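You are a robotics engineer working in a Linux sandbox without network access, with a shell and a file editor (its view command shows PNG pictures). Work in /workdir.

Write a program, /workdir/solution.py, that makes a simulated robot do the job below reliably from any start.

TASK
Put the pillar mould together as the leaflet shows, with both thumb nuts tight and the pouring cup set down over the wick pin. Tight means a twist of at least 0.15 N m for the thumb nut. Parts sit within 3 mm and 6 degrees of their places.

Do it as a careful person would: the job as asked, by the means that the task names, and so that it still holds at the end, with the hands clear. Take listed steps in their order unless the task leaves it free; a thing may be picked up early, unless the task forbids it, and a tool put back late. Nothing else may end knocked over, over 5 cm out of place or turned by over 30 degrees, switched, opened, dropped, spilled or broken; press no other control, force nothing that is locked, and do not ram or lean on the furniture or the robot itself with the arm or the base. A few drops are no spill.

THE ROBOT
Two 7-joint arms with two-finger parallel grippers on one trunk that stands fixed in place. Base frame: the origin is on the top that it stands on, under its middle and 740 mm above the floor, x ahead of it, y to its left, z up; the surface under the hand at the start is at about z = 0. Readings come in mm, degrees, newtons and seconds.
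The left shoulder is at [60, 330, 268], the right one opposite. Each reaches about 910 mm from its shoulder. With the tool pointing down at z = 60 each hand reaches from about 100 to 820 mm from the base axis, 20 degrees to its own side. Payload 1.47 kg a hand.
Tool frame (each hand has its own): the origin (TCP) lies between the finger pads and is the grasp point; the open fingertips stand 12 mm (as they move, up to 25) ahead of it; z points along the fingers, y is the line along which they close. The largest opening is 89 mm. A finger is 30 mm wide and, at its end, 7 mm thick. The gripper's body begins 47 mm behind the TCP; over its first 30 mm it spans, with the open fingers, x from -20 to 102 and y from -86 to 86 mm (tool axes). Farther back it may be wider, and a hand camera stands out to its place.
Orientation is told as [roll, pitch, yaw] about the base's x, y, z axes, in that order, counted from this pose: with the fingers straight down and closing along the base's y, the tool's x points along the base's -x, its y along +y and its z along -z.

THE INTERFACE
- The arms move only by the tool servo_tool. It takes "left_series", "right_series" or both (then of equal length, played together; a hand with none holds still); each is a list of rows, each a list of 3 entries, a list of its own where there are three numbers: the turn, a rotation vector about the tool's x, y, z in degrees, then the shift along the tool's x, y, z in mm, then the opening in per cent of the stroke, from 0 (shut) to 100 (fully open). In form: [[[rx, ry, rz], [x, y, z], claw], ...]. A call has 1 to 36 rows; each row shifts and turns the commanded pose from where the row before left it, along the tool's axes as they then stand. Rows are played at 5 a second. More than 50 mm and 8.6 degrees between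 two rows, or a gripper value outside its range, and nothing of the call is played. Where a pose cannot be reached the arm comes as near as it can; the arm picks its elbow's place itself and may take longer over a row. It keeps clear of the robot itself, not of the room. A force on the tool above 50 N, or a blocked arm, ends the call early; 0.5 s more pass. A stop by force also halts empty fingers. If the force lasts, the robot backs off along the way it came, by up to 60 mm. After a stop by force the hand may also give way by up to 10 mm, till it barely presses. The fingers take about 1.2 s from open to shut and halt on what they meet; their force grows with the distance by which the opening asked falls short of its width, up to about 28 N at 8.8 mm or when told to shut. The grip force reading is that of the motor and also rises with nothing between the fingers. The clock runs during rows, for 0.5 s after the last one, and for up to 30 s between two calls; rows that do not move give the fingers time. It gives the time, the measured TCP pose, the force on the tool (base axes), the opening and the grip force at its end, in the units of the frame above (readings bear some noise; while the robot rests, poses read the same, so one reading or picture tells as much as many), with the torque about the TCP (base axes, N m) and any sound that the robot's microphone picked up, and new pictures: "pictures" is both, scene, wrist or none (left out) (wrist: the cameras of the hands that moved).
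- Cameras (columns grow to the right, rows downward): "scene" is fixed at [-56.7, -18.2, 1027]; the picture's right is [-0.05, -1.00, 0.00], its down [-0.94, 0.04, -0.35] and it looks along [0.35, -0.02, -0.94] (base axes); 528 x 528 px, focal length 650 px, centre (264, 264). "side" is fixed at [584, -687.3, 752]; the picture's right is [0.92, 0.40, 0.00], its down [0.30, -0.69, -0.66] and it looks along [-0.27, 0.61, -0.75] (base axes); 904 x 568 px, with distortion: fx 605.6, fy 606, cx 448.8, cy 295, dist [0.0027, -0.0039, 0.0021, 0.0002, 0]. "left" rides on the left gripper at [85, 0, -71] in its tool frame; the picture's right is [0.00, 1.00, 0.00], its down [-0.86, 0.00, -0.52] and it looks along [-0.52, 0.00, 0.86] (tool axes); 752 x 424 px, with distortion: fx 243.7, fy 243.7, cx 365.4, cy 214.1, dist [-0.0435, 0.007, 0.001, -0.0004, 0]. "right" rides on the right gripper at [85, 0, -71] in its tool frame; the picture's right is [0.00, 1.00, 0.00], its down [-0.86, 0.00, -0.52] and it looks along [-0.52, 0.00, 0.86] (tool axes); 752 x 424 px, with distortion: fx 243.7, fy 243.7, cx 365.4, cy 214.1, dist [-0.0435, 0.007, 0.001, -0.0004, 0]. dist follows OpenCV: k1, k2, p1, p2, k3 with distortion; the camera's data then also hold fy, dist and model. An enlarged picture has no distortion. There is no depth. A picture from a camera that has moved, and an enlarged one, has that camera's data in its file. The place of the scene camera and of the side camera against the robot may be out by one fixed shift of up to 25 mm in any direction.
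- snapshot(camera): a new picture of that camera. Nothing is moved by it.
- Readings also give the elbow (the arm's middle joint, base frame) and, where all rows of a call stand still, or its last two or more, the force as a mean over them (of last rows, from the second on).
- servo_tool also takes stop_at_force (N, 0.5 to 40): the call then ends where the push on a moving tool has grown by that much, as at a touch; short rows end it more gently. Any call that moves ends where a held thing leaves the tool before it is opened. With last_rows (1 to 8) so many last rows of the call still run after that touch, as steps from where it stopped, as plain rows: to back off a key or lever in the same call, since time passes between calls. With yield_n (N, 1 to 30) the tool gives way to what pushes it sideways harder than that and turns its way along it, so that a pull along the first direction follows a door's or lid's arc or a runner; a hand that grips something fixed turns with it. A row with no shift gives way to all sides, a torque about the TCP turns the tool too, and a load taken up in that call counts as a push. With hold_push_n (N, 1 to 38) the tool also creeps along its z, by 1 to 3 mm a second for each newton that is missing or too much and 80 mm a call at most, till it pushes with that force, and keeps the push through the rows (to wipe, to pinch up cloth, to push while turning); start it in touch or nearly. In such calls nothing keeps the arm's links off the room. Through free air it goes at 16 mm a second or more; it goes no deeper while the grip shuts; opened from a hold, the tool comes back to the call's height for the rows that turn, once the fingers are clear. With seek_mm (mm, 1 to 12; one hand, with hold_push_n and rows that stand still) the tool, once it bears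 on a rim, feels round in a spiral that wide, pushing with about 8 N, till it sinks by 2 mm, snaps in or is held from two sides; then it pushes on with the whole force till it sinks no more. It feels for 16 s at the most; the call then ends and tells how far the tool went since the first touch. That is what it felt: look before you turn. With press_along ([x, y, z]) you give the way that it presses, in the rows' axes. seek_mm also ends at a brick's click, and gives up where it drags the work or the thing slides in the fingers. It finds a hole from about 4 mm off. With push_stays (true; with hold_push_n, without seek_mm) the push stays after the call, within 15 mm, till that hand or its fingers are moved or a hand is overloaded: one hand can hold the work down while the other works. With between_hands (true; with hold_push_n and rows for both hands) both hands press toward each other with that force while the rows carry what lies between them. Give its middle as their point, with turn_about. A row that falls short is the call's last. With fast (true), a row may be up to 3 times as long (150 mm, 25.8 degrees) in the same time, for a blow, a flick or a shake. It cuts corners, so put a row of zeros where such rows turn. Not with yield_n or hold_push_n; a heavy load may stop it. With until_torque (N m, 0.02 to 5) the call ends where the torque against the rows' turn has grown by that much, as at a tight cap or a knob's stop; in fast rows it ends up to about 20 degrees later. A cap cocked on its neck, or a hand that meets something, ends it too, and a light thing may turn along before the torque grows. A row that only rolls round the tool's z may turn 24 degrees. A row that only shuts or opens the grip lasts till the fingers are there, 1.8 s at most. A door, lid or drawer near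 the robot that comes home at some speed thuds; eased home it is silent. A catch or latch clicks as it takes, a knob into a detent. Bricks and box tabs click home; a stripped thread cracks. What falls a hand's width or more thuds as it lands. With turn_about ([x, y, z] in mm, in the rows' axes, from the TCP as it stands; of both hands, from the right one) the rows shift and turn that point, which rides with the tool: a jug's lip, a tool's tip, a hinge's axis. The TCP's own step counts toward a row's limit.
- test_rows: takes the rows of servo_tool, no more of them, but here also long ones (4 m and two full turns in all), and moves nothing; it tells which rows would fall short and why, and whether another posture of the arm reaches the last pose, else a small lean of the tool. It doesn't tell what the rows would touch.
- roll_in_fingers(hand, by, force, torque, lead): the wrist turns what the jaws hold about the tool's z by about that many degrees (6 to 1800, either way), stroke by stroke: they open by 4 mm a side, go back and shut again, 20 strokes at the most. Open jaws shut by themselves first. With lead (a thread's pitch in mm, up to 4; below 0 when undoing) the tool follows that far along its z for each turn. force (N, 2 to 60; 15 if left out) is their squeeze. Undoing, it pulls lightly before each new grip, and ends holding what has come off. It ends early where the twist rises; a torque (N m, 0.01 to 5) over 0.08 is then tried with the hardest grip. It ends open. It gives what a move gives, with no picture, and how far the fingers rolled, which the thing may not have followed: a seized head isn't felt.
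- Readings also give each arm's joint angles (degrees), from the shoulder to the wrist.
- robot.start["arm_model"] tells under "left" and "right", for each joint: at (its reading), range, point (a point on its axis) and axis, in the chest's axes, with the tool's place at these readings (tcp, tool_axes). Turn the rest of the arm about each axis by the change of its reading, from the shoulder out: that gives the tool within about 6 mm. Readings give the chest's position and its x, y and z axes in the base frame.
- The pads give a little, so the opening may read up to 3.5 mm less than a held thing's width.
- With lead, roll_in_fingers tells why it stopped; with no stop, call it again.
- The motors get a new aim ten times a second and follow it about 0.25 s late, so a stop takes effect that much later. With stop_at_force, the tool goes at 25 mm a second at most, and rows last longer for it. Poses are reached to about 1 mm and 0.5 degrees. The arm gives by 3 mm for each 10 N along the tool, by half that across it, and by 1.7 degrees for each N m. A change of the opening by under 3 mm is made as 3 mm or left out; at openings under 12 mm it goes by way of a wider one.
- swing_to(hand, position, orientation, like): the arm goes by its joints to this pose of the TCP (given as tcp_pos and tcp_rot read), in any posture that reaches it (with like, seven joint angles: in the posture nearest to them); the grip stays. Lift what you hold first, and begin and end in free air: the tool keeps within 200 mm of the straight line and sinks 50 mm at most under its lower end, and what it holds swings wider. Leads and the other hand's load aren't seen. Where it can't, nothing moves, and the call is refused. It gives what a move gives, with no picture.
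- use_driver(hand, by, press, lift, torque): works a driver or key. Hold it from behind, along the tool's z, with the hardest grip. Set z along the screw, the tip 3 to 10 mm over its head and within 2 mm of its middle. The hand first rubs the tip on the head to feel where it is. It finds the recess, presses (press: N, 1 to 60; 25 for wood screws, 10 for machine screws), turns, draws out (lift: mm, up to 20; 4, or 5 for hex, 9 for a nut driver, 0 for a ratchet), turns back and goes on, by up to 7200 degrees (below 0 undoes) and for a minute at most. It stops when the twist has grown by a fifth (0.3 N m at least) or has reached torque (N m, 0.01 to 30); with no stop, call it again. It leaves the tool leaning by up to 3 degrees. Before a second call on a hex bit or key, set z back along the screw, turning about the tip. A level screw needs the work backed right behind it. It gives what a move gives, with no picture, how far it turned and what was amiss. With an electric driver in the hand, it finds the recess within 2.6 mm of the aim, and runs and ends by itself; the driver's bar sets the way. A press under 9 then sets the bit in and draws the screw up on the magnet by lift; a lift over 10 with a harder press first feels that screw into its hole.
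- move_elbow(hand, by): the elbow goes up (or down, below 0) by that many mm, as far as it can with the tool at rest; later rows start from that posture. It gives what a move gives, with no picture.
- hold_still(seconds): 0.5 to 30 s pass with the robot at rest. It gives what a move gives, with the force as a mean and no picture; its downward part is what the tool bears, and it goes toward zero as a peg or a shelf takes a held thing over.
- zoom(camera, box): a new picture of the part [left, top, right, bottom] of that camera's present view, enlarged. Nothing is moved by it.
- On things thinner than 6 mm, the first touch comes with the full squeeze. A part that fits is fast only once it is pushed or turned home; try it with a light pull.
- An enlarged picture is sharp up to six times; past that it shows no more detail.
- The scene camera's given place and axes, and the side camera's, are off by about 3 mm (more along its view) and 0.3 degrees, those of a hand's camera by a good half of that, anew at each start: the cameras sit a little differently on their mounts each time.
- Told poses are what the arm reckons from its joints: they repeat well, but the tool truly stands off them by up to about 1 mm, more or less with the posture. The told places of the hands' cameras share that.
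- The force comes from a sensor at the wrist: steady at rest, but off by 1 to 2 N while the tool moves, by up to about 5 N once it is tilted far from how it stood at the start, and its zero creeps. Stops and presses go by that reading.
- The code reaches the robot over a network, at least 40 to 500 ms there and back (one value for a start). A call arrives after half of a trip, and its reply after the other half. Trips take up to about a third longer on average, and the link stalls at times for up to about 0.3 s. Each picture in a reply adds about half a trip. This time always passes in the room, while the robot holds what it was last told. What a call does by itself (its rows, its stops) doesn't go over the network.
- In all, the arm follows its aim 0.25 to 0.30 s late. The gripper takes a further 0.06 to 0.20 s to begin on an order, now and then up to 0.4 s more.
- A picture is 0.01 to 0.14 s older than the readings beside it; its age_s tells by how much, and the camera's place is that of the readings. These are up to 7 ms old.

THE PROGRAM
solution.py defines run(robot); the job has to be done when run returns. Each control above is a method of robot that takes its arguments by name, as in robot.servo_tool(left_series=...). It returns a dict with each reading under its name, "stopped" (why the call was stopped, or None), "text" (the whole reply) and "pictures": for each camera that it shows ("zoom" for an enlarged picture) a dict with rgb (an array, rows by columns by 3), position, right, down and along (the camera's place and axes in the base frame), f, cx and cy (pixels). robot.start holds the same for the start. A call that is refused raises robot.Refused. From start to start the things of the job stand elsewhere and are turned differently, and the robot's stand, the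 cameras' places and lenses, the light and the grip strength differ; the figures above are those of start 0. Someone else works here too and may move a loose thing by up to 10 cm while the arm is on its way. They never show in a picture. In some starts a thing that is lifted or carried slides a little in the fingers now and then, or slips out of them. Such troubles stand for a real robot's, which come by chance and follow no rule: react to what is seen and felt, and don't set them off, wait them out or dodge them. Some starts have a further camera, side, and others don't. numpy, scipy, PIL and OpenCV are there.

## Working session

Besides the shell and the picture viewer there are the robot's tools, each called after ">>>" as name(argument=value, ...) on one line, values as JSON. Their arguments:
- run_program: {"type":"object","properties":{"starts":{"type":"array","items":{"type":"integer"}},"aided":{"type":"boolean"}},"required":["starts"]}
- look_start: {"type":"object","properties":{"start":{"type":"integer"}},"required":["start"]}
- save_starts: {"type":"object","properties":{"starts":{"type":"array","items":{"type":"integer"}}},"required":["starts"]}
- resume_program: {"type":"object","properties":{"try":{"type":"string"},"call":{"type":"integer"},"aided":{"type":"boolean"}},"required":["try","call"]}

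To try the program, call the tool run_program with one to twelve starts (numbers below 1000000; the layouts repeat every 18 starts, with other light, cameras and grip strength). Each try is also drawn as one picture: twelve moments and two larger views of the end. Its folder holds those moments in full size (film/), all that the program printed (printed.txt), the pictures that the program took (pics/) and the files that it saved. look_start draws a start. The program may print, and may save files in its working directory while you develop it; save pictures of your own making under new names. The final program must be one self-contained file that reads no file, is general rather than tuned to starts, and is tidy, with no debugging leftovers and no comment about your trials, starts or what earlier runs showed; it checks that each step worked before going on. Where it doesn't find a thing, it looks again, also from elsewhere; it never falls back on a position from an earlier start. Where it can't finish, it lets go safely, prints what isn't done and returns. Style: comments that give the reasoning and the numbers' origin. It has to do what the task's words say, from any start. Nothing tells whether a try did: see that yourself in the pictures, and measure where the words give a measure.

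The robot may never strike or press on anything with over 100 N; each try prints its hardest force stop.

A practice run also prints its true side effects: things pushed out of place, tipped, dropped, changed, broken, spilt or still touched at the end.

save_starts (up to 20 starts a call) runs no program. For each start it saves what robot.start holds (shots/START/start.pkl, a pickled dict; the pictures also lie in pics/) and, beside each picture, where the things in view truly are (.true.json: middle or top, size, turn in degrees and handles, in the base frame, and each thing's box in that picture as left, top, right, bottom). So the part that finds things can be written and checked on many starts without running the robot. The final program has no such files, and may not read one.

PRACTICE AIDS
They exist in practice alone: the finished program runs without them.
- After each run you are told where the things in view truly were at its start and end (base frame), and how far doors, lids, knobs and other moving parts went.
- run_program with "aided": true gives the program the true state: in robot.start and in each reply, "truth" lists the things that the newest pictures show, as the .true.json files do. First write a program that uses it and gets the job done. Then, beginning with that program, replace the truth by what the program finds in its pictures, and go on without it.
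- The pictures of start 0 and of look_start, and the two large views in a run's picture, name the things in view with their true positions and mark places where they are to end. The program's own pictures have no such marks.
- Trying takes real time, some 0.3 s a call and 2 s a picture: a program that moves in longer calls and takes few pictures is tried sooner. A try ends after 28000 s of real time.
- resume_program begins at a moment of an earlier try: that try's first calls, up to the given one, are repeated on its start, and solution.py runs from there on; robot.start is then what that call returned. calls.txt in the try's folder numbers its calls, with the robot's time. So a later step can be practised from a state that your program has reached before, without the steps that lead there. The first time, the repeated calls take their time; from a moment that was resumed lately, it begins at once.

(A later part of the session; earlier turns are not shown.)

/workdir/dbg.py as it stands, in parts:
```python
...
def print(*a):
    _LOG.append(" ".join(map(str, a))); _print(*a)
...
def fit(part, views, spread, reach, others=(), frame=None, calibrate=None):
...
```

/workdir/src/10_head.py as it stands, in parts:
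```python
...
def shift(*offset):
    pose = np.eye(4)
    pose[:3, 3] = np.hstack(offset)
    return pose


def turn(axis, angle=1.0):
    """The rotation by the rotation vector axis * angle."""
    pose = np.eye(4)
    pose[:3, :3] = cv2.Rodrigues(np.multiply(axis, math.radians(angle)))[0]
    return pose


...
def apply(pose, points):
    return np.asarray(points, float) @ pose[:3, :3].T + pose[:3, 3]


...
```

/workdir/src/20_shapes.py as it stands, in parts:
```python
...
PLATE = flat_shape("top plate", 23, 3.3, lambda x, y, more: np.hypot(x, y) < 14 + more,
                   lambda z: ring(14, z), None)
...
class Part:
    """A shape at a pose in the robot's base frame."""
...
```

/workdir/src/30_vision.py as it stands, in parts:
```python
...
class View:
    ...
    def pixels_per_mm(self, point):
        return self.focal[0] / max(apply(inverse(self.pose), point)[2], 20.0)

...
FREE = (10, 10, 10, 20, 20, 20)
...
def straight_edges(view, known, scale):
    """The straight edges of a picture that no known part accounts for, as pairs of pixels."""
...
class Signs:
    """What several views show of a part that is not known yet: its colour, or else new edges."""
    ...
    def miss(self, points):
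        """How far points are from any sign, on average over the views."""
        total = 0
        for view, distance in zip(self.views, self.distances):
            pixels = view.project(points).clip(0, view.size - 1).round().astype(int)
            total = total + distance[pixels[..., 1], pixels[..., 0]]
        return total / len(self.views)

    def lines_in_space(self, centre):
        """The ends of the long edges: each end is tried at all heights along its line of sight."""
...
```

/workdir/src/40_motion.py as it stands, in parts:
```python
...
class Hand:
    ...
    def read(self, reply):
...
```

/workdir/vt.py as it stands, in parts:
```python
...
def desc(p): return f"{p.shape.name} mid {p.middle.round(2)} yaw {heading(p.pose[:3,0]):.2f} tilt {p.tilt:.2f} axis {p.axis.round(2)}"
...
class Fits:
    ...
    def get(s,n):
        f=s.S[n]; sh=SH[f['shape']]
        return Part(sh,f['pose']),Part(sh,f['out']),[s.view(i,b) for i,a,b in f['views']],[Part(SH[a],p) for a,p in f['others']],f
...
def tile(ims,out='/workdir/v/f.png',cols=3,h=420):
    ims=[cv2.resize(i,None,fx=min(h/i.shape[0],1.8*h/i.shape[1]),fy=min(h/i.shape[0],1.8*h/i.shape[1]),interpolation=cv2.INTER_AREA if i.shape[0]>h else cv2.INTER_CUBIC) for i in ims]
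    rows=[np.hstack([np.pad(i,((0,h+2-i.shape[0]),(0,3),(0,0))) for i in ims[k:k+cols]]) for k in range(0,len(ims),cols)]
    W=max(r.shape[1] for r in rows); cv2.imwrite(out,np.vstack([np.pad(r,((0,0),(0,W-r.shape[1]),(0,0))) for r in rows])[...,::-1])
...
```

```bash
cd /workdir && ls runs/028_start31/film; cat mont.py; cat vt.py | head -60; ./L 28_31 "fit[0-9]|DROP|Setback|NOTED" 170 | sed -n '/DROP top plate/,$p' | head -50
```

```text
00_0s.png
01_40s.png
02_77s.png
03_118s.png
04_169s.png
05_238s.png
06_302s.png
07_421s.png
08_578s.png
09_721s.png
10_844s.png
11_965s.png
import sys
from PIL import Image, ImageDraw
def mont(files,out,cols=3,w=528,h=None):
    ims=[Image.open(f).convert('RGB') if isinstance(f,str) else Image.fromarray(f) for f in files]
    ims=[im.resize((w,int(im.height*w/im.width)),Image.LANCZOS) for im in ims]
    H=h or max(im.height for im in ims)
    rows=(len(ims)+cols-1)//cols
    M=Image.new('RGB',(cols*w,rows*H))
    d=ImageDraw.Draw(M)
    for i,im in enumerate(ims):
        M.paste(im,((i%cols)*w,(i//cols)*H))
        if isinstance(files[i],str): d.text(((i%cols)*w+3,(i//cols)*H+3),files[i].split('/')[-1],fill=(255,255,0))
    M.save(out)
if __name__=='__main__':
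    mont(sys.argv[4:],sys.argv[1],int(sys.argv[2]),int(sys.argv[3]))
"""offline tools: F=Fits(run); F.show([n..],out); F.views(n)"""
import sys,time,pickle,glob
exec(''.join(open(f).read()+'\n' for f in sorted(glob.glob('/workdir/src/[1-8]*.py'))))
import dev
from mont import mont
np.set_printoptions(precision=2,suppress=True,linewidth=200)
SH={s.name:s for s in (BASE,HALF,COLLAR,PLATE,NUT,CUP,PIN,STAND,BAR)}
def overlay(view,parts,others=()):
    im=np.clip(view.rgb,0,255).astype(np.uint8).copy()
    for part in parts:
        e=Edges(part,view,[o for o in (*others,*parts) if o is not part],0.7,False)
        if not len(e.local): continue
        for a,o in zip(view.project(apply(part.pose,e.local)),e.hits(part.pose)): cv2.circle(im,(int(a[0]*8),int(a[1]*8)),9,(0,255,0) if o else (255,0,0),-1,cv2.LINE_AA,3)
    return im
def desc(p): return f"{p.shape.name} mid {p.middle.round(2)} yaw {heading(p.pose[:3,0]):.2f} tilt {p.tilt:.2f} axis {p.axis.round(2)}"
def rundir(r):
    r,_,s=str(r).partition('_'); return glob.glob(f'/workdir/runs/{int(r):03d}_start{s or chr(42)}')[0]
class Fits:
    def __init__(s,r):
        s.V,S=pickle.load(open(rundir(r)+'/fits.pkl','rb')); s.S={f['n']:f for f in S}
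    def view(s,i,fix=None):
        pic,name,tool,width,gain,call=s.V[i]; pic=dict(pic); pic['rgb']=cv2.imdecode(pic['rgb'],1)
        c=Camera(name)
        if fix is not None: c.fix=fix
        return View(pic,c,tool,width,gain)
    def get(s,n):
        f=s.S[n]; sh=SH[f['shape']]
        return Part(sh,f['pose']),Part(sh,f['out']),[s.view(i,b) for i,a,b in f['views']],[Part(SH[a],p) for a,p in f['others']],f
    def show(s,ns,out='/workdir/v/f.png',cols=2,w=600,crop=True):
        ims=[]
        for n in ns:
            a,b,views,others,f=s.get(n)
            for v in views: ims.append(cropped(overlay(v,[b],others),v,b) if crop else overlay(v,[b],others))
        tile(ims,out,cols,w)
def cropped(im,v,p,m=25):
    px=v.project(p.skin); lo=np.clip(px.min(0)-m,0,v.size).astype(int); hi=np.clip(px.max(0)+m,0,v.size).astype(int)
    return im[lo[1]:hi[1],lo[0]:hi[0]] if (hi-lo).min()>10 else im
def tile(ims,out='/workdir/v/f.png',cols=3,h=420):
    ims=[cv2.resize(i,None,fx=min(h/i.shape[0],1.8*h/i.shape[1]),fy=min(h/i.shape[0],1.8*h/i.shape[1]),interpolation=cv2.INTER_AREA if i.shape[0]>h else cv2.INTER_CUBIC) for i in ims]
    rows=[np.hstack([np.pad(i,((0,h+2-i.shape[0]),(0,3),(0,0))) for i in ims[k:k+cols]]) for k in range(0,len(ims),cols)]
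    W=max(r.shape[1] for r in rows); cv2.imwrite(out,np.vstack([np.pad(r,((0,0),(0,W-r.shape[1]),(0,0))) for r in rows])[...,::-1])
if __name__=='__main__':
    Fits(sys.argv[1]).show([int(a) for a in sys.argv[2].split(',')],cols=int(sys.argv[3]) if len(sys.argv)>3 else 4,w=int(sys.argv[4]) if len(sys.argv)>4 else 420)
DROP top plate at [ 344. -115.  204.]
   fit67 sight_base<inspect mould base (363.19,-120.48,69.50) yaw -89.92 tilt 0.01 share 0.65 moved (0.5,0.5,-0.0) (-0.0,0.0,0.2)
   fit68 sight_base<inspect mould base (363.19,-120.48,69.50) yaw -89.92 tilt 0.01 share 0.65 moved (0.5,0.5,-0.0) (-0.0,0.0,0.2)
   fit69 inspect<fit_part top plate (363.18,-120.98,109.99) yaw -89.59 tilt 0.75 share 0.38 moved (-0.0,-0.5,-1.0) (-0.0,-0.7,0.3)
   fit70 inspect<fit_part top plate (363.24,-119.56,113.43) yaw -90.05 tilt 3.87 share 0.29 moved (0.1,0.9,2.4) (0.9,3.8,-0.1)
   fit71 inspect<fit_part top plate (363.95,-119.55,112.77) yaw -91.57 tilt 21.09 share 0.34 moved (0.8,0.9,1.8) (1.6,-21.0,-2.0)
Setback while trying to fit the top plate: the top plate is not on its seat.
   fit72 find_base<recover mould base (362.63,-119.76,68.61) yaw -89.90 tilt 0.25 share 0.59 moved (-0.6,0.7,-0.9) (-0.2,-0.2,0.0)
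   fit73 review<recognise thumb nut (514.06,-170.07,16.60) yaw -0.00 tilt 0.01 share 0.91 moved (0.2,-0.3,-0.2) (-0.0,0.0,-0.0)
   NOTED recognise<survey thumb nut (514.06,-170.07,16.60) yaw -0.00 tilt 0.01 truth [([514.0, -170.0, 16.0], -23.0, 0), ([531.0, -376.0, 16.0], 132.0, 0)]
   fit74 review<recognise pouring cup (356.65,196.20,24.87) yaw 0.00 tilt 0.09 share 1.00 moved (-0.0,0.5,0.2) (-0.1,-0.1,0.0)
   NOTED recognise<survey pouring cup (356.65,196.20,24.87) yaw 0.00 tilt 0.09 truth [([356.0, 197.0, 25.0], -131.0, 0)]
   fit75 review<recognise thumb nut (531.16,-375.12,18.18) yaw -0.01 tilt 0.07 share 0.91 moved (0.2,-0.1,0.4) (-0.1,-0.0,-0.0)
   NOTED recognise<survey thumb nut (531.16,-375.12,18.18) yaw -0.01 tilt 0.07 truth [([514.0, -170.0, 16.0], -23.0, 0), ([531.0, -376.0, 16.0], 132.0, 0)]
   fit76 find_plate<survey top plate (368.00,-116.24,17.00) yaw 88.00 tilt 0.00 share 0.00 moved (0.0,0.0,0.0) (0.0,0.0,-0.0)
   fit77 find_plate<survey top plate (315.18,-289.69,15.85) yaw 88.15 tilt 4.65 share 0.34 moved (-0.8,-5.5,-1.2) (0.8,4.6,0.2)
   fit78 find_plate<survey top plate (372.29,-94.96,17.45) yaw 74.13 tilt 0.34 share 0.34 moved (0.3,-2.7,0.4) (-0.3,-0.1,-1.9)
   fit79 find_plate<survey top plate (324.13,-214.18,16.35) yaw 80.62 tilt 0.16 share 0.38 moved (-1.9,-1.9,-0.7) (-0.1,-0.1,2.6)
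   fit80 find_plate<survey top plate (97.98,-439.26,16.79) yaw 0.91 tilt 0.02 share 0.04 moved (-0.0,1.0,-0.2) (0.0,0.0,0.9)
   fit81 find_plate<survey top plate (570.19,-245.47,15.77) yaw 90.47 tilt 1.33 share 0.69 moved (0.2,0.8,-1.2) (1.2,-0.5,-1.5)
   NOTED glimpse<find_plate top plate (570.19,-245.47,15.77) yaw 90.47 tilt 1.33 truth [([363.0, -125.0, 134.0], 89.0, 0)]
   fit82 sight_base<inspect mould base (363.29,-120.30,69.50) yaw -90.00 tilt 0.00 share 0.46 moved (0.7,-0.5,-0.0) (-0.0,-0.0,-0.1)
   fit83 sight_base<inspect mould base (363.29,-120.30,69.50) yaw -90.00 tilt 0.00 share 0.47 moved (0.7,-0.5,-0.0) (-0.0,-0.0,-0.1)
Setback while trying to fit the top plate: the mould base is not where it was.
   fit84 find_base<recover mould base (362.48,-119.97,68.47) yaw -89.87 tilt 0.19 share 0.48 moved (-0.1,-0.2,-1.0) (-0.2,-0.1,0.0)
   fit85 find_base<recover mould base (362.63,-121.13,70.16) yaw -90.14 tilt 0.11 share 0.65 moved (-0.0,-1.4,0.7) (0.0,-0.1,-0.2)
   fit86 review<recognise thumb nut (514.03,-170.27,16.51) yaw -0.00 tilt 0.05 share 0.93 moved (-0.0,-0.2,-0.1) (-0.0,-0.0,0.0)
   NOTED recognise<survey thumb nut (514.03,-170.27,16.51) yaw -0.00 tilt 0.05 truth [([514.0, -170.0, 16.0], -23.0, 0), ([531.0, -376.0, 16.0], 132.0, 0)]
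   fit87 review<recognise pouring cup (356.74,196.13,24.83) yaw 0.00 tilt 0.11 share 0.99 moved (0.1,-0.1,-0.0) (-0.1,-0.1,0.0)
   NOTED recognise<survey pouring cup (356.74,196.13,24.83) yaw 0.00 tilt 0.11 truth [([356.0, 197.0, 25.0], -131.0, 0)]
   fit88 review<recognise thumb nut (531.02,-375.37,18.08) yaw -0.03 tilt 0.16 share 0.91 moved (-0.1,-0.2,-0.1) (-0.2,-0.0,-0.0)
   NOTED recognise<survey thumb nut (531.02,-375.37,18.08) yaw -0.03 tilt 0.16 truth [([514.0, -170.0, 16.0], -23.0, 0), ([531.0, -376.0, 16.0], 132.0, 0)]
   fit89 review<recognise top plate (570.33,-249.28,15.79) yaw 90.37 tilt 0.18 share 0.72 moved (0.1,-3.8,0.0) (0.0,0.2,-0.1)
   fit90 review<recognise top plate (569.54,-246.51,18.58) yaw 88.95 tilt 7.95 share 0.79 moved (-0.6,-1.0,2.8) (-8.0,4.6,-1.7)
   fit91 review<recognise top plate (570.15,-245.10,16.04) yaw 89.85 tilt 0.07 share 0.40 moved (-0.0,0.4,0.3) (-0.1,0.0,-0.6)
   fit92 review<recognise top plate (570.38,-248.36,9.93) yaw 90.07 tilt 6.38 share 0.71 moved (0.2,-2.9,-5.8) (0.3,6.7,-0.2)
   fit93 by_colour [ 361.35 -160.  ] clamp collar (347.19,-104.90,13.00) yaw 90.00 tilt 0.00 score 0.19
   fit94 by_colour [364.44 -46.08] clamp collar (346.38,-90.73,13.03) yaw -89.89 tilt 0.01 score 0.47
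   fit95 by_colour [ 344.91 -118.61] clamp collar (344.26,-179.46,13.28) yaw 91.90 tilt 0.02 score 0.50
   fit96 by_colour [ 368.83 -235.3 ] clamp collar (361.52,-194.98,12.95) yaw -89.50 tilt 0.02 score 0.23
   fit97 find_plate<survey top plate (362.00,-114.24,17.00) yaw 88.00 tilt 0.00 share 0.00 moved (0.0,0.0,0.0) (0.0,0.0,-0.0)
   fit98 find_plate<survey top plate (314.48,-292.40,14.71) yaw 88.04 tilt 4.47 share 0.32 moved (0.5,-6.2,-2.3) (1.0,4.3,-1.9)
   fit99 find_plate<survey top plate (326.96,-213.59,17.63) yaw 78.34 tilt 0.66 share 0.35 moved (1.0,-1.4,0.6) (-0.6,-0.4,0.3)
   fit100 find_plate<survey top plate (510.78,-166.34,13.96) yaw 92.40 tilt 0.66 share 0.17 moved (-1.2,-2.1,-3.0) (-0.7,-0.0,0.4)
   fit101 find_plate<survey top plate (386.83,-116.23,16.80) yaw 87.00 tilt 0.19 share 0.62 moved (6.8,0.0,-0.2) (0.2,0.1,15.0)
   fit102 review<recognise top plate (570.15,-245.77,15.61) yaw 90.03 tilt 0.13 share 0.68 moved (-0.0,-0.3,-0.2) (0.1,-0.1,-0.4)
   fit103 review<recognise top plate (570.05,-245.76,15.93) yaw 90.84 tilt 2.28 share 0.68 moved (-0.1,-0.3,0.2) (1.0,0.3,0.4)
   fit104 review<recognise top plate (569.97,-246.58,15.26) yaw 89.83 tilt 0.08 share 0.57 moved (-0.2,-1.1,-0.5) (-0.1,-0.0,-0.6)
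   fit105 review<recognise top plate (570.39,-249.08,14.15) yaw 89.95 tilt 0.50 share 0.58 moved (0.2,-3.6,-1.6) (-1.0,0.1,-0.5)
   fit106 by_colour [ 354.3  -144.22] clamp collar (354.16,-87.35,16.96) yaw 86.44 tilt 7.45 score 0.38
```

```bash
cd /workdir && python3 vt.py 28_31 70,81,82 4 330; cp v/f.png v/f31.png;  ./L 28_31 "." 170 | sed -n '/DROP top plate/,$p' | head -12; ./L 28_32 "fit[0-9]|DROP|Setback|NOTED|STAG" 150 | sed -n '/DROP top plate/,$p' | grep -vE "thumb nut|pouring cup" | head -70
```

```text
DROP top plate at [ 344. -115.  204.]
#260 t333 fit_part<work R (344.7,-114.4,205.1) (9.8,-8.6,-91.5) F(-0.1,0.4,-0.3) Tz0.0 w0.0
#261 t335 set_opening<read R (344.7,-114.3,204.8) (9.8,-8.6,-91.5) F(0.0,0.2,-0.2) Tz0.0 w55.5
   fit67 sight_base<inspect mould base (363.19,-120.48,69.50) yaw -89.92 tilt 0.01 share 0.65 moved (0.5,0.5,-0.0) (-0.0,0.0,0.2)
   fit68 sight_base<inspect mould base (363.19,-120.48,69.50) yaw -89.92 tilt 0.01 share 0.65 moved (0.5,0.5,-0.0) (-0.0,0.0,0.2)
   fit69 inspect<fit_part top plate (363.18,-120.98,109.99) yaw -89.59 tilt 0.75 share 0.38 moved (-0.0,-0.5,-1.0) (-0.0,-0.7,0.3)
   fit70 inspect<fit_part top plate (363.24,-119.56,113.43) yaw -90.05 tilt 3.87 share 0.29 moved (0.1,0.9,2.4) (0.9,3.8,-0.1)
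   fit71 inspect<fit_part top plate (363.95,-119.55,112.77) yaw -91.57 tilt 21.09 share 0.34 moved (0.8,0.9,1.8) (1.6,-21.0,-2.0)
Setback while trying to fit the top plate: the top plate is not on its seat.
#269 t343 set_opening<look_out R (400.3,-219.9,330.2) (0.0,0.1,179.9) F(0.0,0.0,-0.3) Tz0.0 w88.7
#271 t346 set_opening<look_out L (399.5,220.0,330.0) (-0.1,0.0,180.0) F(0.2,0.0,0.0) Tz0.01 w88.7
   fit72 find_base<recover mould base (362.63,-119.76,68.61) yaw -89.90 tilt 0.25 share 0.59 moved (-0.6,0.7,-0.9) (-0.2,-0.2,0.0)
DROP top plate at [336. 102. 204.]
   fit70 sight_base<inspect mould base (313.18,80.19,69.50) yaw -89.71 tilt 0.01 share 0.72 moved (0.3,-0.0,-0.0) (-0.0,-0.0,-0.1)
   fit71 sight_base<inspect mould base (313.18,80.19,69.50) yaw -89.71 tilt 0.01 share 0.72 moved (0.3,-0.0,-0.0) (-0.0,-0.0,-0.1)
   fit72 inspect<fit_part top plate (314.19,79.55,110.96) yaw -90.40 tilt 1.70 share 0.26 moved (1.0,-0.6,-0.0) (-0.7,-1.5,-0.7)
   fit73 inspect<fit_part top plate (313.70,81.19,110.95) yaw -90.73 tilt 1.60 share 0.18 moved (0.5,1.0,-0.1) (-1.6,-0.2,-1.0)
   fit74 inspect<fit_part top plate (312.81,80.00,103.39) yaw -85.58 tilt 26.47 share 0.26 moved (-0.4,-0.2,-7.6) (-24.9,-8.9,5.8)
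Setback while trying to fit the top plate: the top plate is not on its seat.
   fit75 find_base<recover mould base (312.45,79.66,69.40) yaw -89.74 tilt 0.18 share 0.71 moved (-0.7,-0.5,-0.1) (-0.1,-0.1,-0.0)
   fit81 find_plate<survey top plate (525.63,-10.21,22.20) yaw 91.14 tilt 2.18 share 0.62 moved (-0.4,-2.6,5.2) (-0.0,-2.2,-0.9)
   NOTED glimpse<find_plate top plate (525.63,-10.21,22.20) yaw 91.14 tilt 2.18 truth [([325.0, 87.0, 125.0], 82.0, 49)]
   fit82 sight_base<inspect mould base (313.26,80.18,69.50) yaw -89.75 tilt 0.00 share 0.52 moved (0.8,0.5,-0.0) (0.0,-0.0,-0.0)
   fit83 sight_base<inspect mould base (313.26,80.18,69.50) yaw -89.76 tilt 0.00 share 0.52 moved (0.8,0.5,-0.0) (0.0,-0.0,-0.0)
   fit84 inspect<recover clamp collar (313.22,80.23,72.64) yaw 90.52 tilt 1.30 share 0.50 moved (-0.0,0.1,1.6) (1.2,-0.5,0.3)
   fit85 inspect<recover clamp collar (313.07,80.20,70.99) yaw 90.68 tilt 0.45 share 0.54 moved (-0.2,0.0,-0.0) (-0.2,-0.4,0.4)
   fit86 inspect<recover clamp collar (313.28,80.24,71.94) yaw 90.39 tilt 0.74 share 0.53 moved (0.0,0.1,0.9) (0.7,0.1,0.1)
Setback while trying to fit the clamp collar: the clamp collar is not to be found.
   fit87 find_base<recover mould base (312.14,79.86,68.99) yaw -89.77 tilt 0.10 share 0.64 moved (-1.1,-0.3,-0.5) (-0.1,-0.1,-0.0)
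   fit93 review<recognise top plate (525.34,-9.96,22.46) yaw 91.11 tilt 0.23 share 0.56 moved (-0.3,0.3,0.3) (-0.2,-0.0,-0.0)
   fit94 review<recognise top plate (525.63,-9.48,21.05) yaw 91.09 tilt 4.99 share 0.64 moved (0.0,0.7,-1.1) (-0.3,-2.8,-0.0)
   fit95 review<recognise top plate (527.56,-12.16,19.63) yaw 91.22 tilt 0.61 share 0.41 moved (1.9,-2.0,-2.6) (0.1,-0.6,0.1)
   fit96 review<recognise top plate (528.26,-20.18,6.11) yaw 91.05 tilt 5.11 share 0.49 moved (2.6,-10.0,-16.1) (-3.6,-1.3,-0.0)
   fit97 by_colour [307.69  -3.59] clamp collar (287.31,41.66,13.04) yaw -88.99 tilt 0.00 score 0.43
   fit98 by_colour [288.88  69.83] clamp collar (249.17,75.91,13.03) yaw -1.80 tilt 0.02 score 0.21
   fit99 by_colour [311.46 183.67] clamp collar (286.11,144.01,13.14) yaw 89.53 tilt 0.03 score 0.37
   fit100 find_plate<survey top plate (525.38,-12.47,22.43) yaw 91.06 tilt 1.44 share 0.61 moved (-0.6,-2.8,5.4) (-0.7,-1.3,1.1)
   NOTED glimpse<find_plate top plate (525.38,-12.47,22.43) yaw 91.06 tilt 1.44 truth [([325.0, 87.0, 125.0], 82.0, 49)]
   fit101 by_colour [287.76  97.37] clamp collar (285.23,38.66,13.11) yaw 90.33 tilt 0.01 score 0.62
   fit102 by_colour [319.81 -31.  ] clamp collar (294.05,23.51,12.90) yaw 99.80 tilt 0.02 score 0.28
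   fit103 by_colour [291.5   92.85] clamp collar (294.77,148.84,13.18) yaw 89.87 tilt 0.03 score 0.65
   fit104 by_colour [298.79 123.3 ] clamp collar (346.72,121.31,13.08) yaw 1.61 tilt 0.00 score 0.17
   fit105 sight_base<inspect mould base (313.22,80.22,69.50) yaw -89.65 tilt 0.00 share 0.86 moved (1.1,0.4,0.0) (-0.0,-0.0,0.1)
   fit106 inspect<recover clamp collar (312.95,80.40,71.08) yaw -89.42 tilt 0.53 share 0.86 moved (-0.3,0.2,0.1) (-0.5,0.2,0.2)
   fit107 sight_base<inspect mould base (313.22,80.22,69.50) yaw -89.66 tilt 0.01 share 0.88 moved (-0.0,-0.0,0.0) (-0.0,-0.0,-0.0)
   fit108 inspect<recover mould half (301.46,79.97,67.99) yaw 90.64 tilt 0.03 share 0.95 moved (-0.5,-0.2,1.0) (0.0,-0.0,0.3)
   fit109 sight_base<inspect mould base (313.21,80.22,69.50) yaw -89.66 tilt 0.01 share 0.88 moved (-0.0,-0.0,0.0) (-0.0,-0.0,-0.0)
   fit110 inspect<recover mould half (324.37,80.13,67.87) yaw -89.31 tilt 0.35 share 0.62 moved (-0.1,-0.2,0.9) (-0.0,-0.3,0.4)
   STAGING top plate (525.38,-12.47,22.43) yaw 91.06 tilt 1.44 -> none cpu 1
   fit112 SEARCH top plate at (525,-12,40) r122 3 views 8 guesses cpu 1.5 truth [([325.0, 87.0, 125.0], 82.0, 49)]
   fit113 examine<doubt top plate (526.16,-13.78,23.75) yaw 91.16 tilt 0.36 share 0.47 moved (0.8,-1.3,1.3) (-0.3,-0.1,0.1)
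   fit114 examine<doubt top plate (526.58,-13.34,21.64) yaw 91.31 tilt 8.21 share 0.48 moved (1.2,-0.9,-0.8) (0.8,-6.9,0.3)
   fit115 examine<doubt top plate (348.90,83.16,6.06) yaw 90.45 tilt 127.08 share 0.72 moved (-4.3,0.6,-4.2) (3.7,5.0,-2.6)
   fit116 SEARCH top plate at (349,83,6) r97 3 views 8 guesses cpu 1.4 truth [([325.0, 87.0, 125.0], 82.0, 49)]
Setback while trying to fit the top plate: the top plate is not where it was.
   fit117 find_base<recover mould base (312.26,79.76,69.23) yaw -89.77 tilt 0.17 share 0.69 moved (-1.0,-0.5,-0.3) (-0.1,-0.1,-0.1)
   fit123 find_plate<survey top plate (525.83,-25.92,21.92) yaw 91.02 tilt 2.60 share 0.60 moved (-0.2,-2.3,4.9) (-0.8,-2.5,-1.0)
   fit124 find_plate<survey top plate (330.00,90.35,17.00) yaw 88.00 tilt 0.00 share 0.00 moved (-0.0,0.0,0.0) (0.0,0.0,-0.0)
   fit125 find_plate<survey top plate (525.54,-10.23,21.82) yaw 91.16 tilt 2.87 share 0.62 moved (1.5,-2.6,4.8) (0.2,-2.9,-2.8)
   fit126 find_plate<survey top plate (332.48,91.28,14.60) yaw 84.59 tilt 0.58 share 0.55 moved (8.5,-3.1,-2.4) (0.1,0.6,8.6)
   fit127 find_plate<survey top plate (340.16,70.22,18.74) yaw 90.67 tilt 2.88 share 0.91 moved (2.2,-0.1,1.7) (-1.2,2.6,-5.4)
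   fit128 find_plate<survey top plate (526.37,-6.98,14.50) yaw 91.99 tilt 2.16 share 0.53 moved (0.4,2.7,-2.5) (0.8,2.0,0.0)
   fit129 find_plate<survey top plate (289.67,-24.62,19.49) yaw 79.40 tilt 0.33 share 0.21 moved (1.7,-7.0,2.5) (-0.3,0.0,-4.6)
   fit130 find_plate<survey top plate (279.77,10.23,16.29) yaw 68.13 tilt 0.09 share 0.20 moved (-0.2,1.9,-0.7) (0.1,-0.0,-1.9)
   fit131 find_plate<survey top plate (114.00,-127.65,17.00) yaw 58.00 tilt 0.00 share 0.00 moved (-0.0,0.0,0.0) (0.0,0.0,-0.0)
   fit132 find_plate<survey top plate (118.00,110.35,17.00) yaw 124.00 tilt 0.00 share 0.00 moved (0.0,0.0,-0.0) (0.0,0.0,0.0)
   fit133 find_plate<survey top plate (340.90,109.32,15.65) yaw 83.99 tilt 0.78 share 0.54 moved (-1.1,1.0,-1.4) (0.2,0.7,-0.0)
   fit134 find_plate<survey top plate (338.69,88.66,16.46) yaw 84.19 tilt 0.76 share 0.87 moved (-1.3,0.3,-0.5) (0.0,0.8,2.2)
   fit135 find_plate<survey top plate (338.84,60.72,15.60) yaw 90.09 tilt 1.53 share 0.64 moved (0.8,0.4,-1.4) (0.3,1.5,2.1)
   fit136 find_plate<survey top plate (539.72,-26.83,14.12) yaw 92.51 tilt 2.63 share 0.53 moved (1.7,0.8,-2.9) (1.8,1.9,0.5)
   fit137 find_plate<survey top plate (409.44,-290.84,18.07) yaw 0.53 tilt 1.34 share 0.26 moved (-0.6,0.8,1.1) (1.2,-0.7,-1.5)
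   fit138 sight_base<inspect mould base (313.16,80.08,69.50) yaw -89.60 tilt 0.00 share 0.83 moved (0.9,0.3,-0.0) (-0.0,-0.0,0.2)
   fit139 inspect<recover top plate (313.30,79.59,111.47) yaw -89.08 tilt 3.05 share 0.28 moved (0.1,-0.5,0.5) (-3.0,0.6,0.5)
   fit140 inspect<recover top plate (313.45,79.13,112.48) yaw -89.59 tilt 3.48 share 0.24 moved (0.3,-0.9,1.5) (-1.8,-3.0,0.1)
   fit141 inspect<recover top plate (313.11,81.14,115.19) yaw -87.18 tilt 8.56 share 0.33 moved (-0.1,1.1,4.2) (5.5,-6.6,2.1)
   fit142 SEARCH top plate at (336,102,40) r125 3 views 8 guesses cpu 1.6 truth [([325.0, 87.0, 125.0], 82.0, 49)]
   fit143 examine<hunt top plate (495.49,224.76,10.08) yaw -89.97 tilt 130.60 share 0.72 moved (1.9,-2.9,-3.1) (0.4,-1.5,1.3)
   fit144 examine<hunt top plate (495.48,216.39,10.29) yaw -89.94 tilt 130.58 share 0.71 moved (1.7,-0.3,-2.0) (-0.3,-2.0,1.2)
   fit145 examine<hunt top plate (493.48,215.40,14.86) yaw -91.38 tilt 127.91 share 0.60 moved (-0.1,-3.2,1.5) (4.0,0.1,3.2)
   fit146 examine<hunt top plate (494.98,239.63,11.92) yaw -88.55 tilt 90.18 share 0.38 moved (-1.8,-1.8,2.5) (-0.0,-0.2,3.3)
   fit147 examine<hunt top plate (500.78,243.56,4.47) yaw -88.10 tilt 111.92 share 0.59 moved (4.0,2.1,-5.0) (7.0,-3.9,4.7)
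   fit148 examine<hunt top plate (490.65,233.54,18.25) yaw -89.87 tilt 123.21 share 0.68 moved (0.3,-1.8,0.1) (-3.3,-1.8,-1.6)
```

View /workdir/v/f31.png

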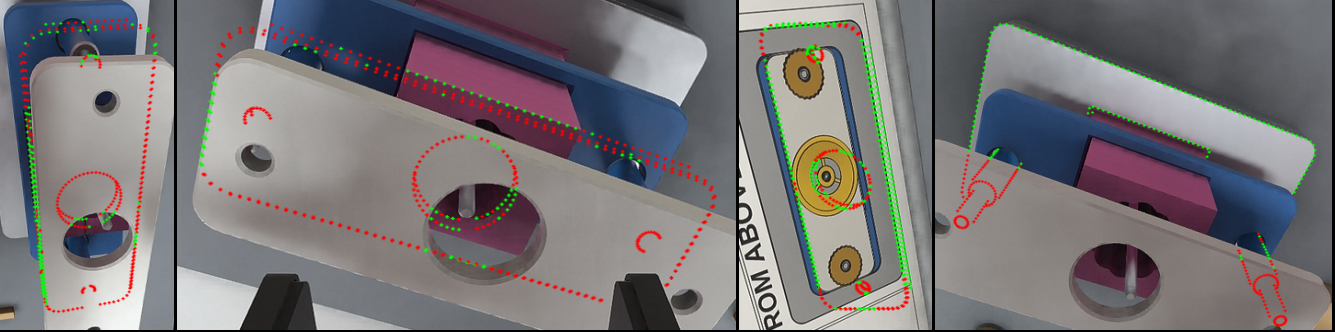

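```bash
cd /workdir && python3 - <<'E'
exec(open('vt.py').read().split("if __name__")[0])
F=Fits('28_32'); a,b,views,others,f=F.get(142)
ims=[]
for v in views:
    im=np.clip(v.rgb,0,255).astype(np.uint8).copy()
    L=straight_edges(v,others,v.pixels_per_mm(f['centre']))
    cv2.polylines(im,L.round().astype(np.int32),False,(255,0,0),1)
    ims.append(im)
tile(ims,cols=2,h=400)
E
```

```text
(no output)
```

View /workdir/v/f.png

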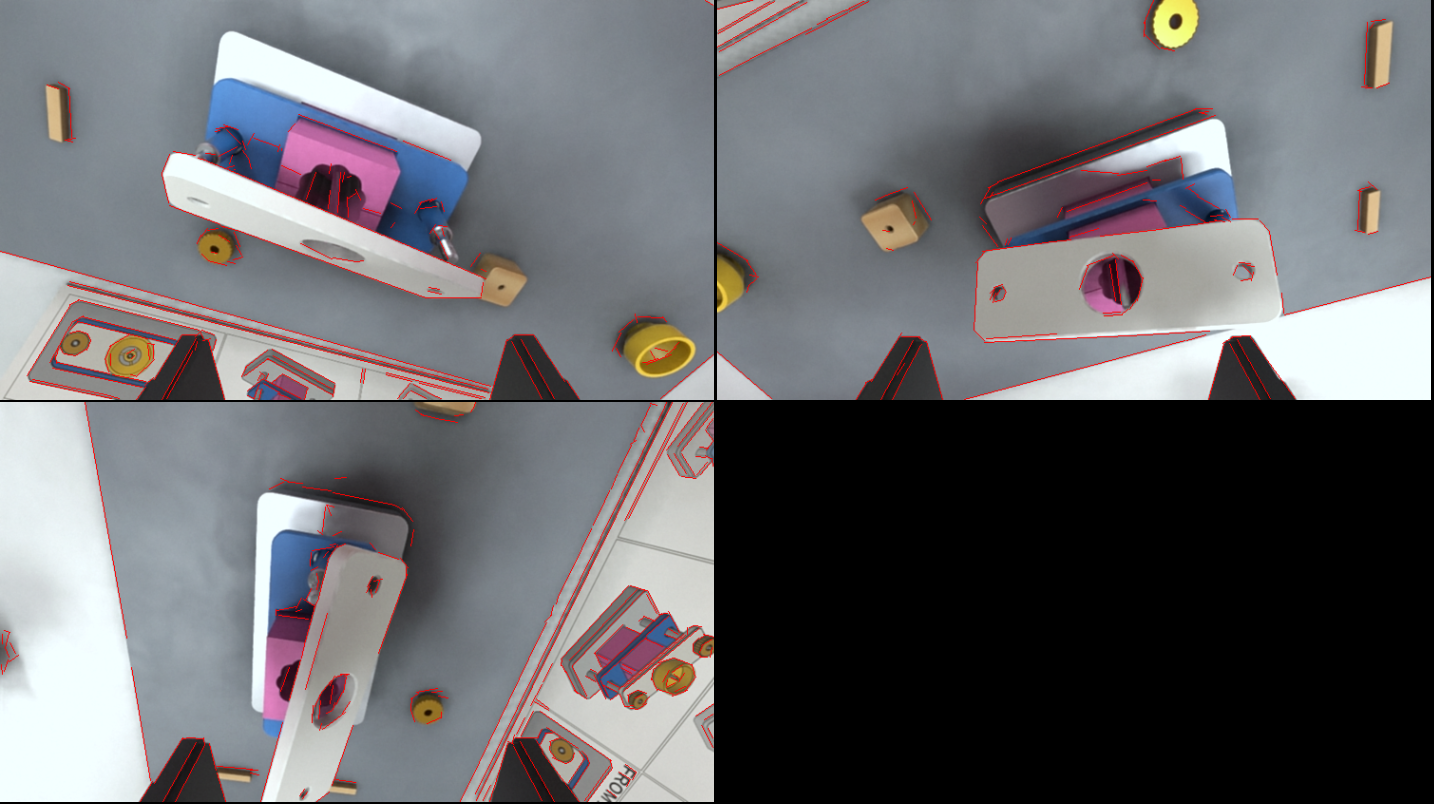

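```bash
cd /workdir && cat t5.py | head -40; python3 - <<'E'
exec(open('vt.py').read().split("if __name__")[0])
F=Fits('28_32'); a,b,views,others,f=F.get(142)
print([desc(o) for o in others])
c=f['centre']
S=Signs(None,views,others,c)
for l in S.lines_in_space(c): print(l.round(0).tolist(), round(np.linalg.norm(l[0]-l[1])), S.miss(np.linspace(l[0],l[1],8)).mean().round(2))
best=None
for sgn in (1,-1):
  g=Part(PLATE,shift(325,87,125)@turn(Z,82)@turn(X,49*sgn)@shift(0,0,-4))
  p,sh=fit(g,views,FREE,8,others); print(desc(p),sh, S.miss(apply(p.pose,PLATE.edges[:,:3])).mean())
E
```

```text
from vt import *
class Fake:
    def __init__(s,n): s.start=dev.start(n)
def world(n):
    job=Job(Fake(n)); b=job.bench; T=dev.truth(n)
    for t in T:
        if t['name']=='mould base': b.set_base(Part(BASE,shift(*t['centre'][:2],9)@turn(Z,t['yaw']))); b.props=[Part(STAND,b.site@shift(-150,50,0))]
    seen=[]
    for t in T:
        sh=SH.get(t['name'])
        if sh is None or sh is BASE: continue
        p=resting(sh,turn(Z,t['yaw']+(180 if sh is HALF and 0 else 0))@turn(X,t['tilt']),t['centre'],t['foot_top_z'][0] if t['tilt']!=55 else 0)
        b.loose.append(p)
    return job
def gdesc(h,tool): return f"{h.name[0]} at {place(tool).round()} lean {angle_between(tool[:3,2],-Z):.0f} x{heading(tool[:3,0]):.0f}"
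if __name__=='__main__':
  for n in map(int,sys.argv[1:]):
    job=world(n); b=job.bench; print('start',n,place(b.base.pose))
    for step in STEPS:
        t=time.process_time()
        for k in range(4):
            parts=[p for p in b.loose if p.shape is step.shape]
            c,h,g,seat,p=job.plan(step,parts)
            if h: break
            p=min(parts,key=lambda p:p.tilt); plan=Planner(b,p).staging(job.hands,p)
            if not plan: print('   NO STAGING',desc(p)); break
            h2,g2,goal=plan; pose=goal.pose
            print(f"   stage {desc(p)}: w{g2.width} c{g2.cost:.1f} {gdesc(h2,p.pose@g2.pose)} -> {gdesc(h2,pose@g2.pose)} tilt {Part(p.shape,pose).tilt:.0f} cpu {time.process_time()-t:.1f}")
            p.pose=settled(goal).pose
        if not h: print('   FAIL',step.name); b.loose.remove(p); b.fitted[step]=job.free_seats(step)[0]; continue
        if c>12 or time.process_time()-t>3: print(f"  {step.name} cost {c:.1f} gc {g.cost} {gdesc(h,p.pose@g.pose)} -> {gdesc(h,b.base.pose@seat@g.pose)} cpu {time.process_time()-t:.1f}")
        b.loose.remove(p); b.fitted[step]=seat if step.shape is not NUT else shift(0,0,-6.5)@seat
['mould base mid [313.16  80.08  69.5 ] yaw -89.60 tilt 0.00 axis [-0.  0.  1.]', 'pin stand mid [362.79 229.64  21.  ] yaw 90.43 tilt 0.00 axis [0. 0. 1.]', 'wooden bar mid [248.26 -98.58  13.  ] yaw 90.11 tilt 0.00 axis [ 0. -0.  1.]', 'wooden bar mid [ 248.41 -182.58   13.  ] yaw 90.11 tilt 0.00 axis [ 0. -0.  1.]', 'wooden bar mid [353.45 -98.22  13.  ] yaw 90.28 tilt 0.00 axis [0. 0. 1.]', 'wooden bar mid [ 353.86 -182.22   13.  ] yaw 90.28 tilt 0.00 axis [0. 0. 1.]', 'thumb nut mid [ 435.13 -246.53   19.58] yaw -0.01 tilt 0.06 axis [ 0. -0.  1.]', 'pouring cup mid [372.83 392.19  24.75] yaw -0.01 tilt 0.25 axis [-0.  0.  1.]',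 'thumb nut mid [413.42  14.96  18.46] yaw -0.00 tilt 0.05 axis [0. 0. 1.]', 'wick pin mid [313.16  80.08  74.5 ] yaw 90.40 tilt 0.00 axis [-0.  0.  1.]', 'clamp collar mid [313.16  80.08  71.  ] yaw -89.60 tilt 0.00 axis [-0.  0.  1.]', 'mould half mid [301.91  80.    67.  ] yaw 90.40 tilt 0.00 axis [-0.  0.  1.]', 'mould half mid [324.41  80.15  67.  ] yaw -89.60 tilt 0.00 axis [-0.  0.  1.]']
[[483.0, 303.0, 8.0], [485.0, -152.0, 8.0]] 455 1.11
[[490.0, 305.0, 10.0], [504.0, -104.0, 5.0]] 409 0.97
[[504.0, -106.0, 0.0], [495.0, 310.0, 0.0]] 415 1.13
[[338.0, 44.0, 118.0], [352.0, 149.0, 100.0]] 107 0.79
[[309.0, 102.0, 138.0], [301.0, 46.0, 148.0]] 57 0.63
[[470.0, -65.0, 52.0], [468.0, 21.0, 52.0]] 86 1.18
[[315.0, 154.0, 130.0], [308.0, 102.0, 138.0]] 53 0.44
[[303.0, 47.0, 0.0], [300.0, 117.0, 10.0]] 71 1.07
[[476.0, 181.0, 35.0], [474.0, 281.0, 35.0]] 100 0.7
[[483.0, -61.0, 55.0], [457.0, 13.0, 78.0]] 82 1.15
[[425.0, 21.0, 142.0], [450.0, -33.0, 125.0]] 62 1.12
[[424.0, 12.0, 152.0], [448.0, -35.0, 138.0]] 55 1.12
[[421.0, -23.0, 152.0], [448.0, -52.0, 80.0]] 82 1.17
[[518.0, 145.0, 37.0], [497.0, 78.0, 35.0]] 70 1.01
[[418.0, 11.0, 118.0], [436.0, -34.0, 102.0]] 51 1.17
[[507.0, 80.0, 12.0], [504.0, 142.0, 37.0]] 67 0.91
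[[538.0, 6.0, 68.0], [461.0, 24.0, 68.0]] 78 0.99
[[561.0, -97.0, 60.0], [512.0, -26.0, 92.0]] 92 1.12
[[322.0, 309.0, 115.0], [354.0, 294.0, 125.0]] 37 1.15
[[505.0, 82.0, 22.0], [522.0, 145.0, 28.0]] 65 1.04
[[496.0, 297.0, 15.0], [498.0, 228.0, 15.0]] 69 0.77
[[424.0, 40.0, 102.0], [473.0, 57.0, 102.0]] 52 1.33
[[353.0, -3.0, 10.0], [358.0, 159.0, 25.0]] 162 0.99
[[164.0, 53.0, 8.0], [162.0, 288.0, 8.0]] 235 1.3
[[362.0, 150.0, 13.0], [359.0, 5.0, 0.0]] 146 1.23
[[162.0, -158.0, 5.0], [164.0, -38.0, 8.0]] 120 1.33
[[317.0, 156.0, 130.0], [306.0, 87.0, 140.0]] 71 0.62
[[493.0, 207.0, 10.0], [491.0, 274.0, 10.0]] 66 0.48
[[490.0, 263.0, 22.0], [491.0, 205.0, 22.0]] 59 0.31
[[340.0, 54.0, 52.0], [341.0, 104.0, 58.0]] 51 1.15
[[306.0, 86.0, 140.0], [301.0, 52.0, 145.0]] 35 0.75
[[251.0, 24.0, 105.0], [250.0, 22.0, 150.0]] 45 1.26
[[325.0, 274.0, 138.0], [355.0, 294.0, 125.0]] 38 1.17
[[312.0, 120.0, 132.0], [317.0, 155.0, 128.0]] 37 0.55
[[346.0, 110.0, 105.0], [351.0, 146.0, 100.0]] 37 0.39
[[347.0, 151.0, 102.0], [326.0, 157.0, 130.0]] 35 0.74
[[247.0, 30.0, 102.0], [244.0, 30.0, 142.0]] 40 1.27
[[498.0, 221.0, 15.0], [497.0, 263.0, 15.0]] 42 0.33
[[263.0, 39.0, 155.0], [264.0, 39.0, 120.0]] 35 1.31
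[[340.0, -94.0, 10.0], [373.0, -97.0, 5.0]] 34 0.43
[[334.0, 175.0, 140.0], [309.0, 176.0, 152.0]] 28 1.65
[[491.0, 245.0, 38.0], [498.0, 222.0, 18.0]] 31 0.37
[[271.0, 61.0, 155.0], [265.0, 42.0, 120.0]] 40 1.23
[[476.0, 231.0, 35.0], [476.0, 199.0, 35.0]] 32 0.1
[[311.0, 59.0, 58.0], [316.0, 91.0, 52.0]] 33 0.72
[[492.0, 243.0, 10.0], [504.0, -104.0, 5.0]] 347 0.92
[[498.0, -91.0, 8.0], [494.0, 241.0, 2.0]] 333 0.85
[[164.0, 32.0, 8.0], [162.0, 184.0, 8.0]] 152 1.02
[[463.0, 103.0, 40.0], [462.0, -42.0, 43.0]] 145 1.07
[[488.0, 181.0, 28.0], [487.0, 240.0, 28.0]] 59 0.62
[[497.0, 243.0, 15.0], [499.0, 183.0, 15.0]] 61 0.87
[[164.0, -131.0, 8.0], [165.0, 7.0, 10.0]] 137 1.67
[[520.0, 145.0, 35.0], [502.0, 83.0, 32.0]] 64 1.0
[[495.0, 84.0, 28.0], [516.0, 144.0, 25.0]] 64 0.97
[[556.0, 131.0, 50.0], [465.0, 113.0, 120.0]] 116 0.9
[[506.0, 83.0, 23.0], [512.0, 145.0, 38.0]] 64 1.01
[[513.0, 84.0, 45.0], [528.0, 135.0, 47.0]] 53 1.19
[[455.0, 74.0, 88.0], [458.0, 87.0, 142.0]] 57 1.14
[[541.0, 128.0, 58.0], [464.0, 112.0, 118.0]] 98 1.05
[[346.0, 106.0, 108.0], [351.0, 144.0, 100.0]] 39 0.21
[[306.0, 81.0, 140.0], [300.0, 40.0, 150.0]] 43 0.76
[[467.0, 114.0, 118.0], [543.0, 127.0, 58.0]] 98 1.02
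[[310.0, 45.0, 60.0], [317.0, 98.0, 50.0]] 54 0.88
[[487.0, 13.0, 42.0], [468.0, 33.0, 120.0]] 82 0.77
[[250.0, 21.0, 142.0], [253.0, 27.0, 105.0]] 38 1.42
[[310.0, 165.0, 28.0], [347.0, 165.0, 32.0]] 37 1.17
[[263.0, 41.0, 120.0], [263.0, 39.0, 155.0]] 35 1.34
[[466.0, 26.0, 115.0], [471.0, 21.0, 60.0]] 55 0.97
[[504.0, 12.0, 50.0], [495.0, 24.0, 110.0]] 62 0.72
[[531.0, 118.0, 45.0], [518.0, 82.0, 45.0]] 38 1.09
top plate mid [325.18  87.33 124.73] yaw 82.45 tilt 48.21 axis [0.75 0.01 0.67] 0.7879061371841155 2.1980183738663226
top plate mid [324.67  88.34 122.63] yaw 82.52 tilt 50.40 axis [-0.76  0.15  0.64] 0.22448979591836735 3.1099753325410626
```

```bash
cd /workdir && for i in 9 10 11 12 13; do echo "== t$i"; head -30 t$i.py | cut -c1-220; done; cat ed.py; du -sh runs; df -h . | tail -1
```

```text
== t9
from vt import *
F=Fits('14_1')
wide=[i for i,V in enumerate(F.V) if V[2] is not None and 'dist' in V[0] and np.any(V[0]['dist'])]
print([(i,F.V[i][1][0],F.V[i][5],tuple(place(F.V[i][2]).round().astype(int).tolist())) for i in wide[:16]])
ims=[]
for i in wide[4:12]:
    v=F.view(i); c=v.project(np.array([363,0,60.])); x,y=c.astype(int)
    im=np.pad(np.clip(v.rgb,0,255).astype(np.uint8),((200,200),(200,200),(0,0)))[y+200-75:y+200+75,x+200-100:x+200+100]; ims.append(im)
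tile(ims[2:8],cols=3,h=300)
== t10
from vt import *
F=Fits('21_26'); ims=[]
a,b,views,others,f=F.get(115)
for v in (views[0],views[1],views[-1]): ims.append(overlay(v,[b],others))
print(b.axis, [desc(o) for o in others if math.dist(o.middle,b.middle)<120])
tile(ims,cols=3,h=260)
== t11
"""random-pose planner test: python3 t11.py shape rest_deg count seed"""
from t5 import *
import os
name,rests,count=sys.argv[1],sys.argv[2].split(','),int(sys.argv[3]); rng=np.random.default_rng(int(sys.argv[4]) if len(sys.argv)>4 else 0)
k=[i for i,s in enumerate(STEPS) if name in s.name][0]; step=STEPS[k]
for rest in rests:
  res=[]
  for it in range(count):
    n=int(rng.integers(18)); job=world(n); b=job.bench
    for s in STEPS[:k]:
        b.loose.remove([p for p in b.loose if p.shape is s.shape][0]); seat=job.free_seats(s)[0]; b.fitted[s]=seat if s.shape is not NUT else shift(0,0,-6.5)@seat
    old=[p for p in b.loose if p.shape is step.shape][0]; b.loose.remove(old)
    att=turn({'x':X,'y':Y}[rest[0]],float(rest[1:]))
    while True:
        xy=old.middle[:2]+(b.base.middle-old.middle)[:2]*rng.uniform(0,1)+rng.normal(size=2)*45
        p=resting(step.shape,turn(Z,rng.uniform(0,360))@att,xy,b.support(xy))
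        near=os.environ.get('NEAR')
        if near:
            xy=b.base.middle[:2]+rng.uniform(-1,1,2)*(45+step.shape.radius*1.3,80+step.shape.radius*1.3); top=near=='top'
            if top and not (abs(xy-b.base.middle[:2])<(42,77)).all(): continue
            p=resting(step.shape,turn(Z,rng.uniform(0,360))@att,xy,35 if top else 9)
        if len({b.support(c) for c in p.skin[::15]})==1 and b.local(xy)[1]<170 and not any(o.shape.contains(apply(inverse(o.pose),p.skin)).any() for o in b.parts()): break
    gap=cKDTree(b.cloud()).query(p.skin[::3])[0].min()
    b.loose.append(p); t=time.process_time(); path=[]; first=Part(p.shape,p.pose)
    for j in range(5):
        c,h,g,seat,_=job.plan(step,[p])
        if h is None and step.shape is PIN: p.turn_over(); c,h,g,seat,_=job.plan(step,[p])
        if h: break
        plan=Planner(b,p).staging(job.hands,p)
        if not plan: path.append('NONE'); break
== t12
from t5 import *
import glob,re
job=world(0); H={h.name[0].upper():h for h in job.hands}
print(H['R'].arm.range.tolist())
def metrics(h,a,b):
    A,B=h.arm.forward(a)[0],h.arm.forward(b)[0]; dev=sink=rot=tilt=0
    tw=rotation_vector(inverse(A)@B)
    for s in np.linspace(0,1,21):
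        T=h.arm.forward(a+(b-a)*s)[0]; p=place(T); d=place(B)-place(A)
        u=np.clip((p-place(A))@d/max(d@d,1e-6),0,1)
        dev=max(dev,np.linalg.norm(p-place(A)-u*d)); sink=max(sink,min(A[2,3],B[2,3])-p[2])
        tilt=max(tilt,angle_between(T[:3,2],-Z)-max(angle_between(A[:3,2],-Z),angle_between(B[:3,2],-Z)))
    return dev,sink,tilt
rows=[]
for f in sorted(glob.glob('runs/0[12]*/log.txt')):
    last={};load={'R':False,'L':False};cur=None
    for l in open(f):
        m=re.match(r'#\d+ t\d+ (\S+) ([RL]) ',l)
        if m:
            cur=m[2]
            if m[1].startswith('feel<pick') and 'stop=15' in l: load[cur]=True
            if m[1].startswith(('set_opening<release','set_opening<read')): load[cur]=False
            q=re.search(r' q\[([^\]]*)\]',l)
            if q:
                q=np.array(eval(q[1]),float)
                if cur in last and 'STOP' not in l: rows.append((f[5:17],load[cur],'ok',last[cur],q,metrics(H[cur],last[cur],q)))
                last[cur]=q
        elif 'REFUSED swing' in l:
            q=np.array(eval(re.findall(r'\([^)]*\)',l)[2]),float)
            rows.append((f[5:17],load[cur],'REF',last[cur],q,metrics(H[cur],last[cur],q)))
== t13
from t5 import *
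job=world(4); h=job.hands[0]
np.set_printoptions(precision=0, suppress=True, linewidth=200)
S=np.array((30,-12,0,154,81,-21,-59.)); N=np.array((10,-24,0,123,0,80,18.))
C=[('REF',S,(25,-18,-1,139,41,29,-21)),('REF',S,(26,-17,-1,142,49,19,-29)),('REF',S,(27,-15,-1,145,57,9,-36)),('ok',S,(28,-14,0,147,63,1,-42)),('ok',S,(30,-12,0,154,81,19,-59)),('ok',S,(30,-18,0,139,81,-21,-59)),
('ok',S,(30,-12,0,154,41,-21,-19)),('REF',S,(30,-18,0,139,81,29,-59)),('ok',S,(30,-18,0,139,41,-21,-21)),('ok',N,(10,-24,0,140,130,20,18)),('ok',N,(10,-24,0,140,100,20,18)),('REF',N,(10,-30,0,150,160,15,18)),('ok',N,(10,
('ok',(77,-19,0,154,81,14,-96),(17,-24,1,123,0,80,18)),('ok',(57,7,2,127,-79,14,-88),(62,-10,3,135,-58,40,94)),('ok',(-14,-35,13,169,-58,3,-108),(16,-24,1,123,0,80,17)),('REF',S,N)]
for tag,a,b in C:
    a,b=np.array(a,float),np.array(b,float)
    T=[h.arm.forward(a+(b-a)*s)[0] for s in np.linspace(0,1,9)]
    up=T[0][2,:3]
    print(tag,b,'lean',np.array([angle_between(t[:3,2],-Z) for t in T]),'tilt',np.array([angle_between(t[:3,:3]@up,Z) for t in T]))
def sub(p,*pairs):
    p='/workdir/'+p; s=open(p).read()
    for a,b in zip(pairs[::2],pairs[1::2]):
        assert s.count(a)==1,(p,a,s.count(a))
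        s=s.replace(a,b)
    open(p,'w').write(s)
def between(p,a,b,new):
    """replace from the start of a up to (not including) b"""
    p='/workdir/'+p; s=open(p).read()
    assert s.count(a)==1,(p,a,s.count(a))
    i=s.index(a); j=len(s) if b is None else s.index(b,i+1)
    open(p,'w').write(s[:i]+new+s[j:])
9.1G	runs
/dev/vda        252G   11G   71G  13% /
```

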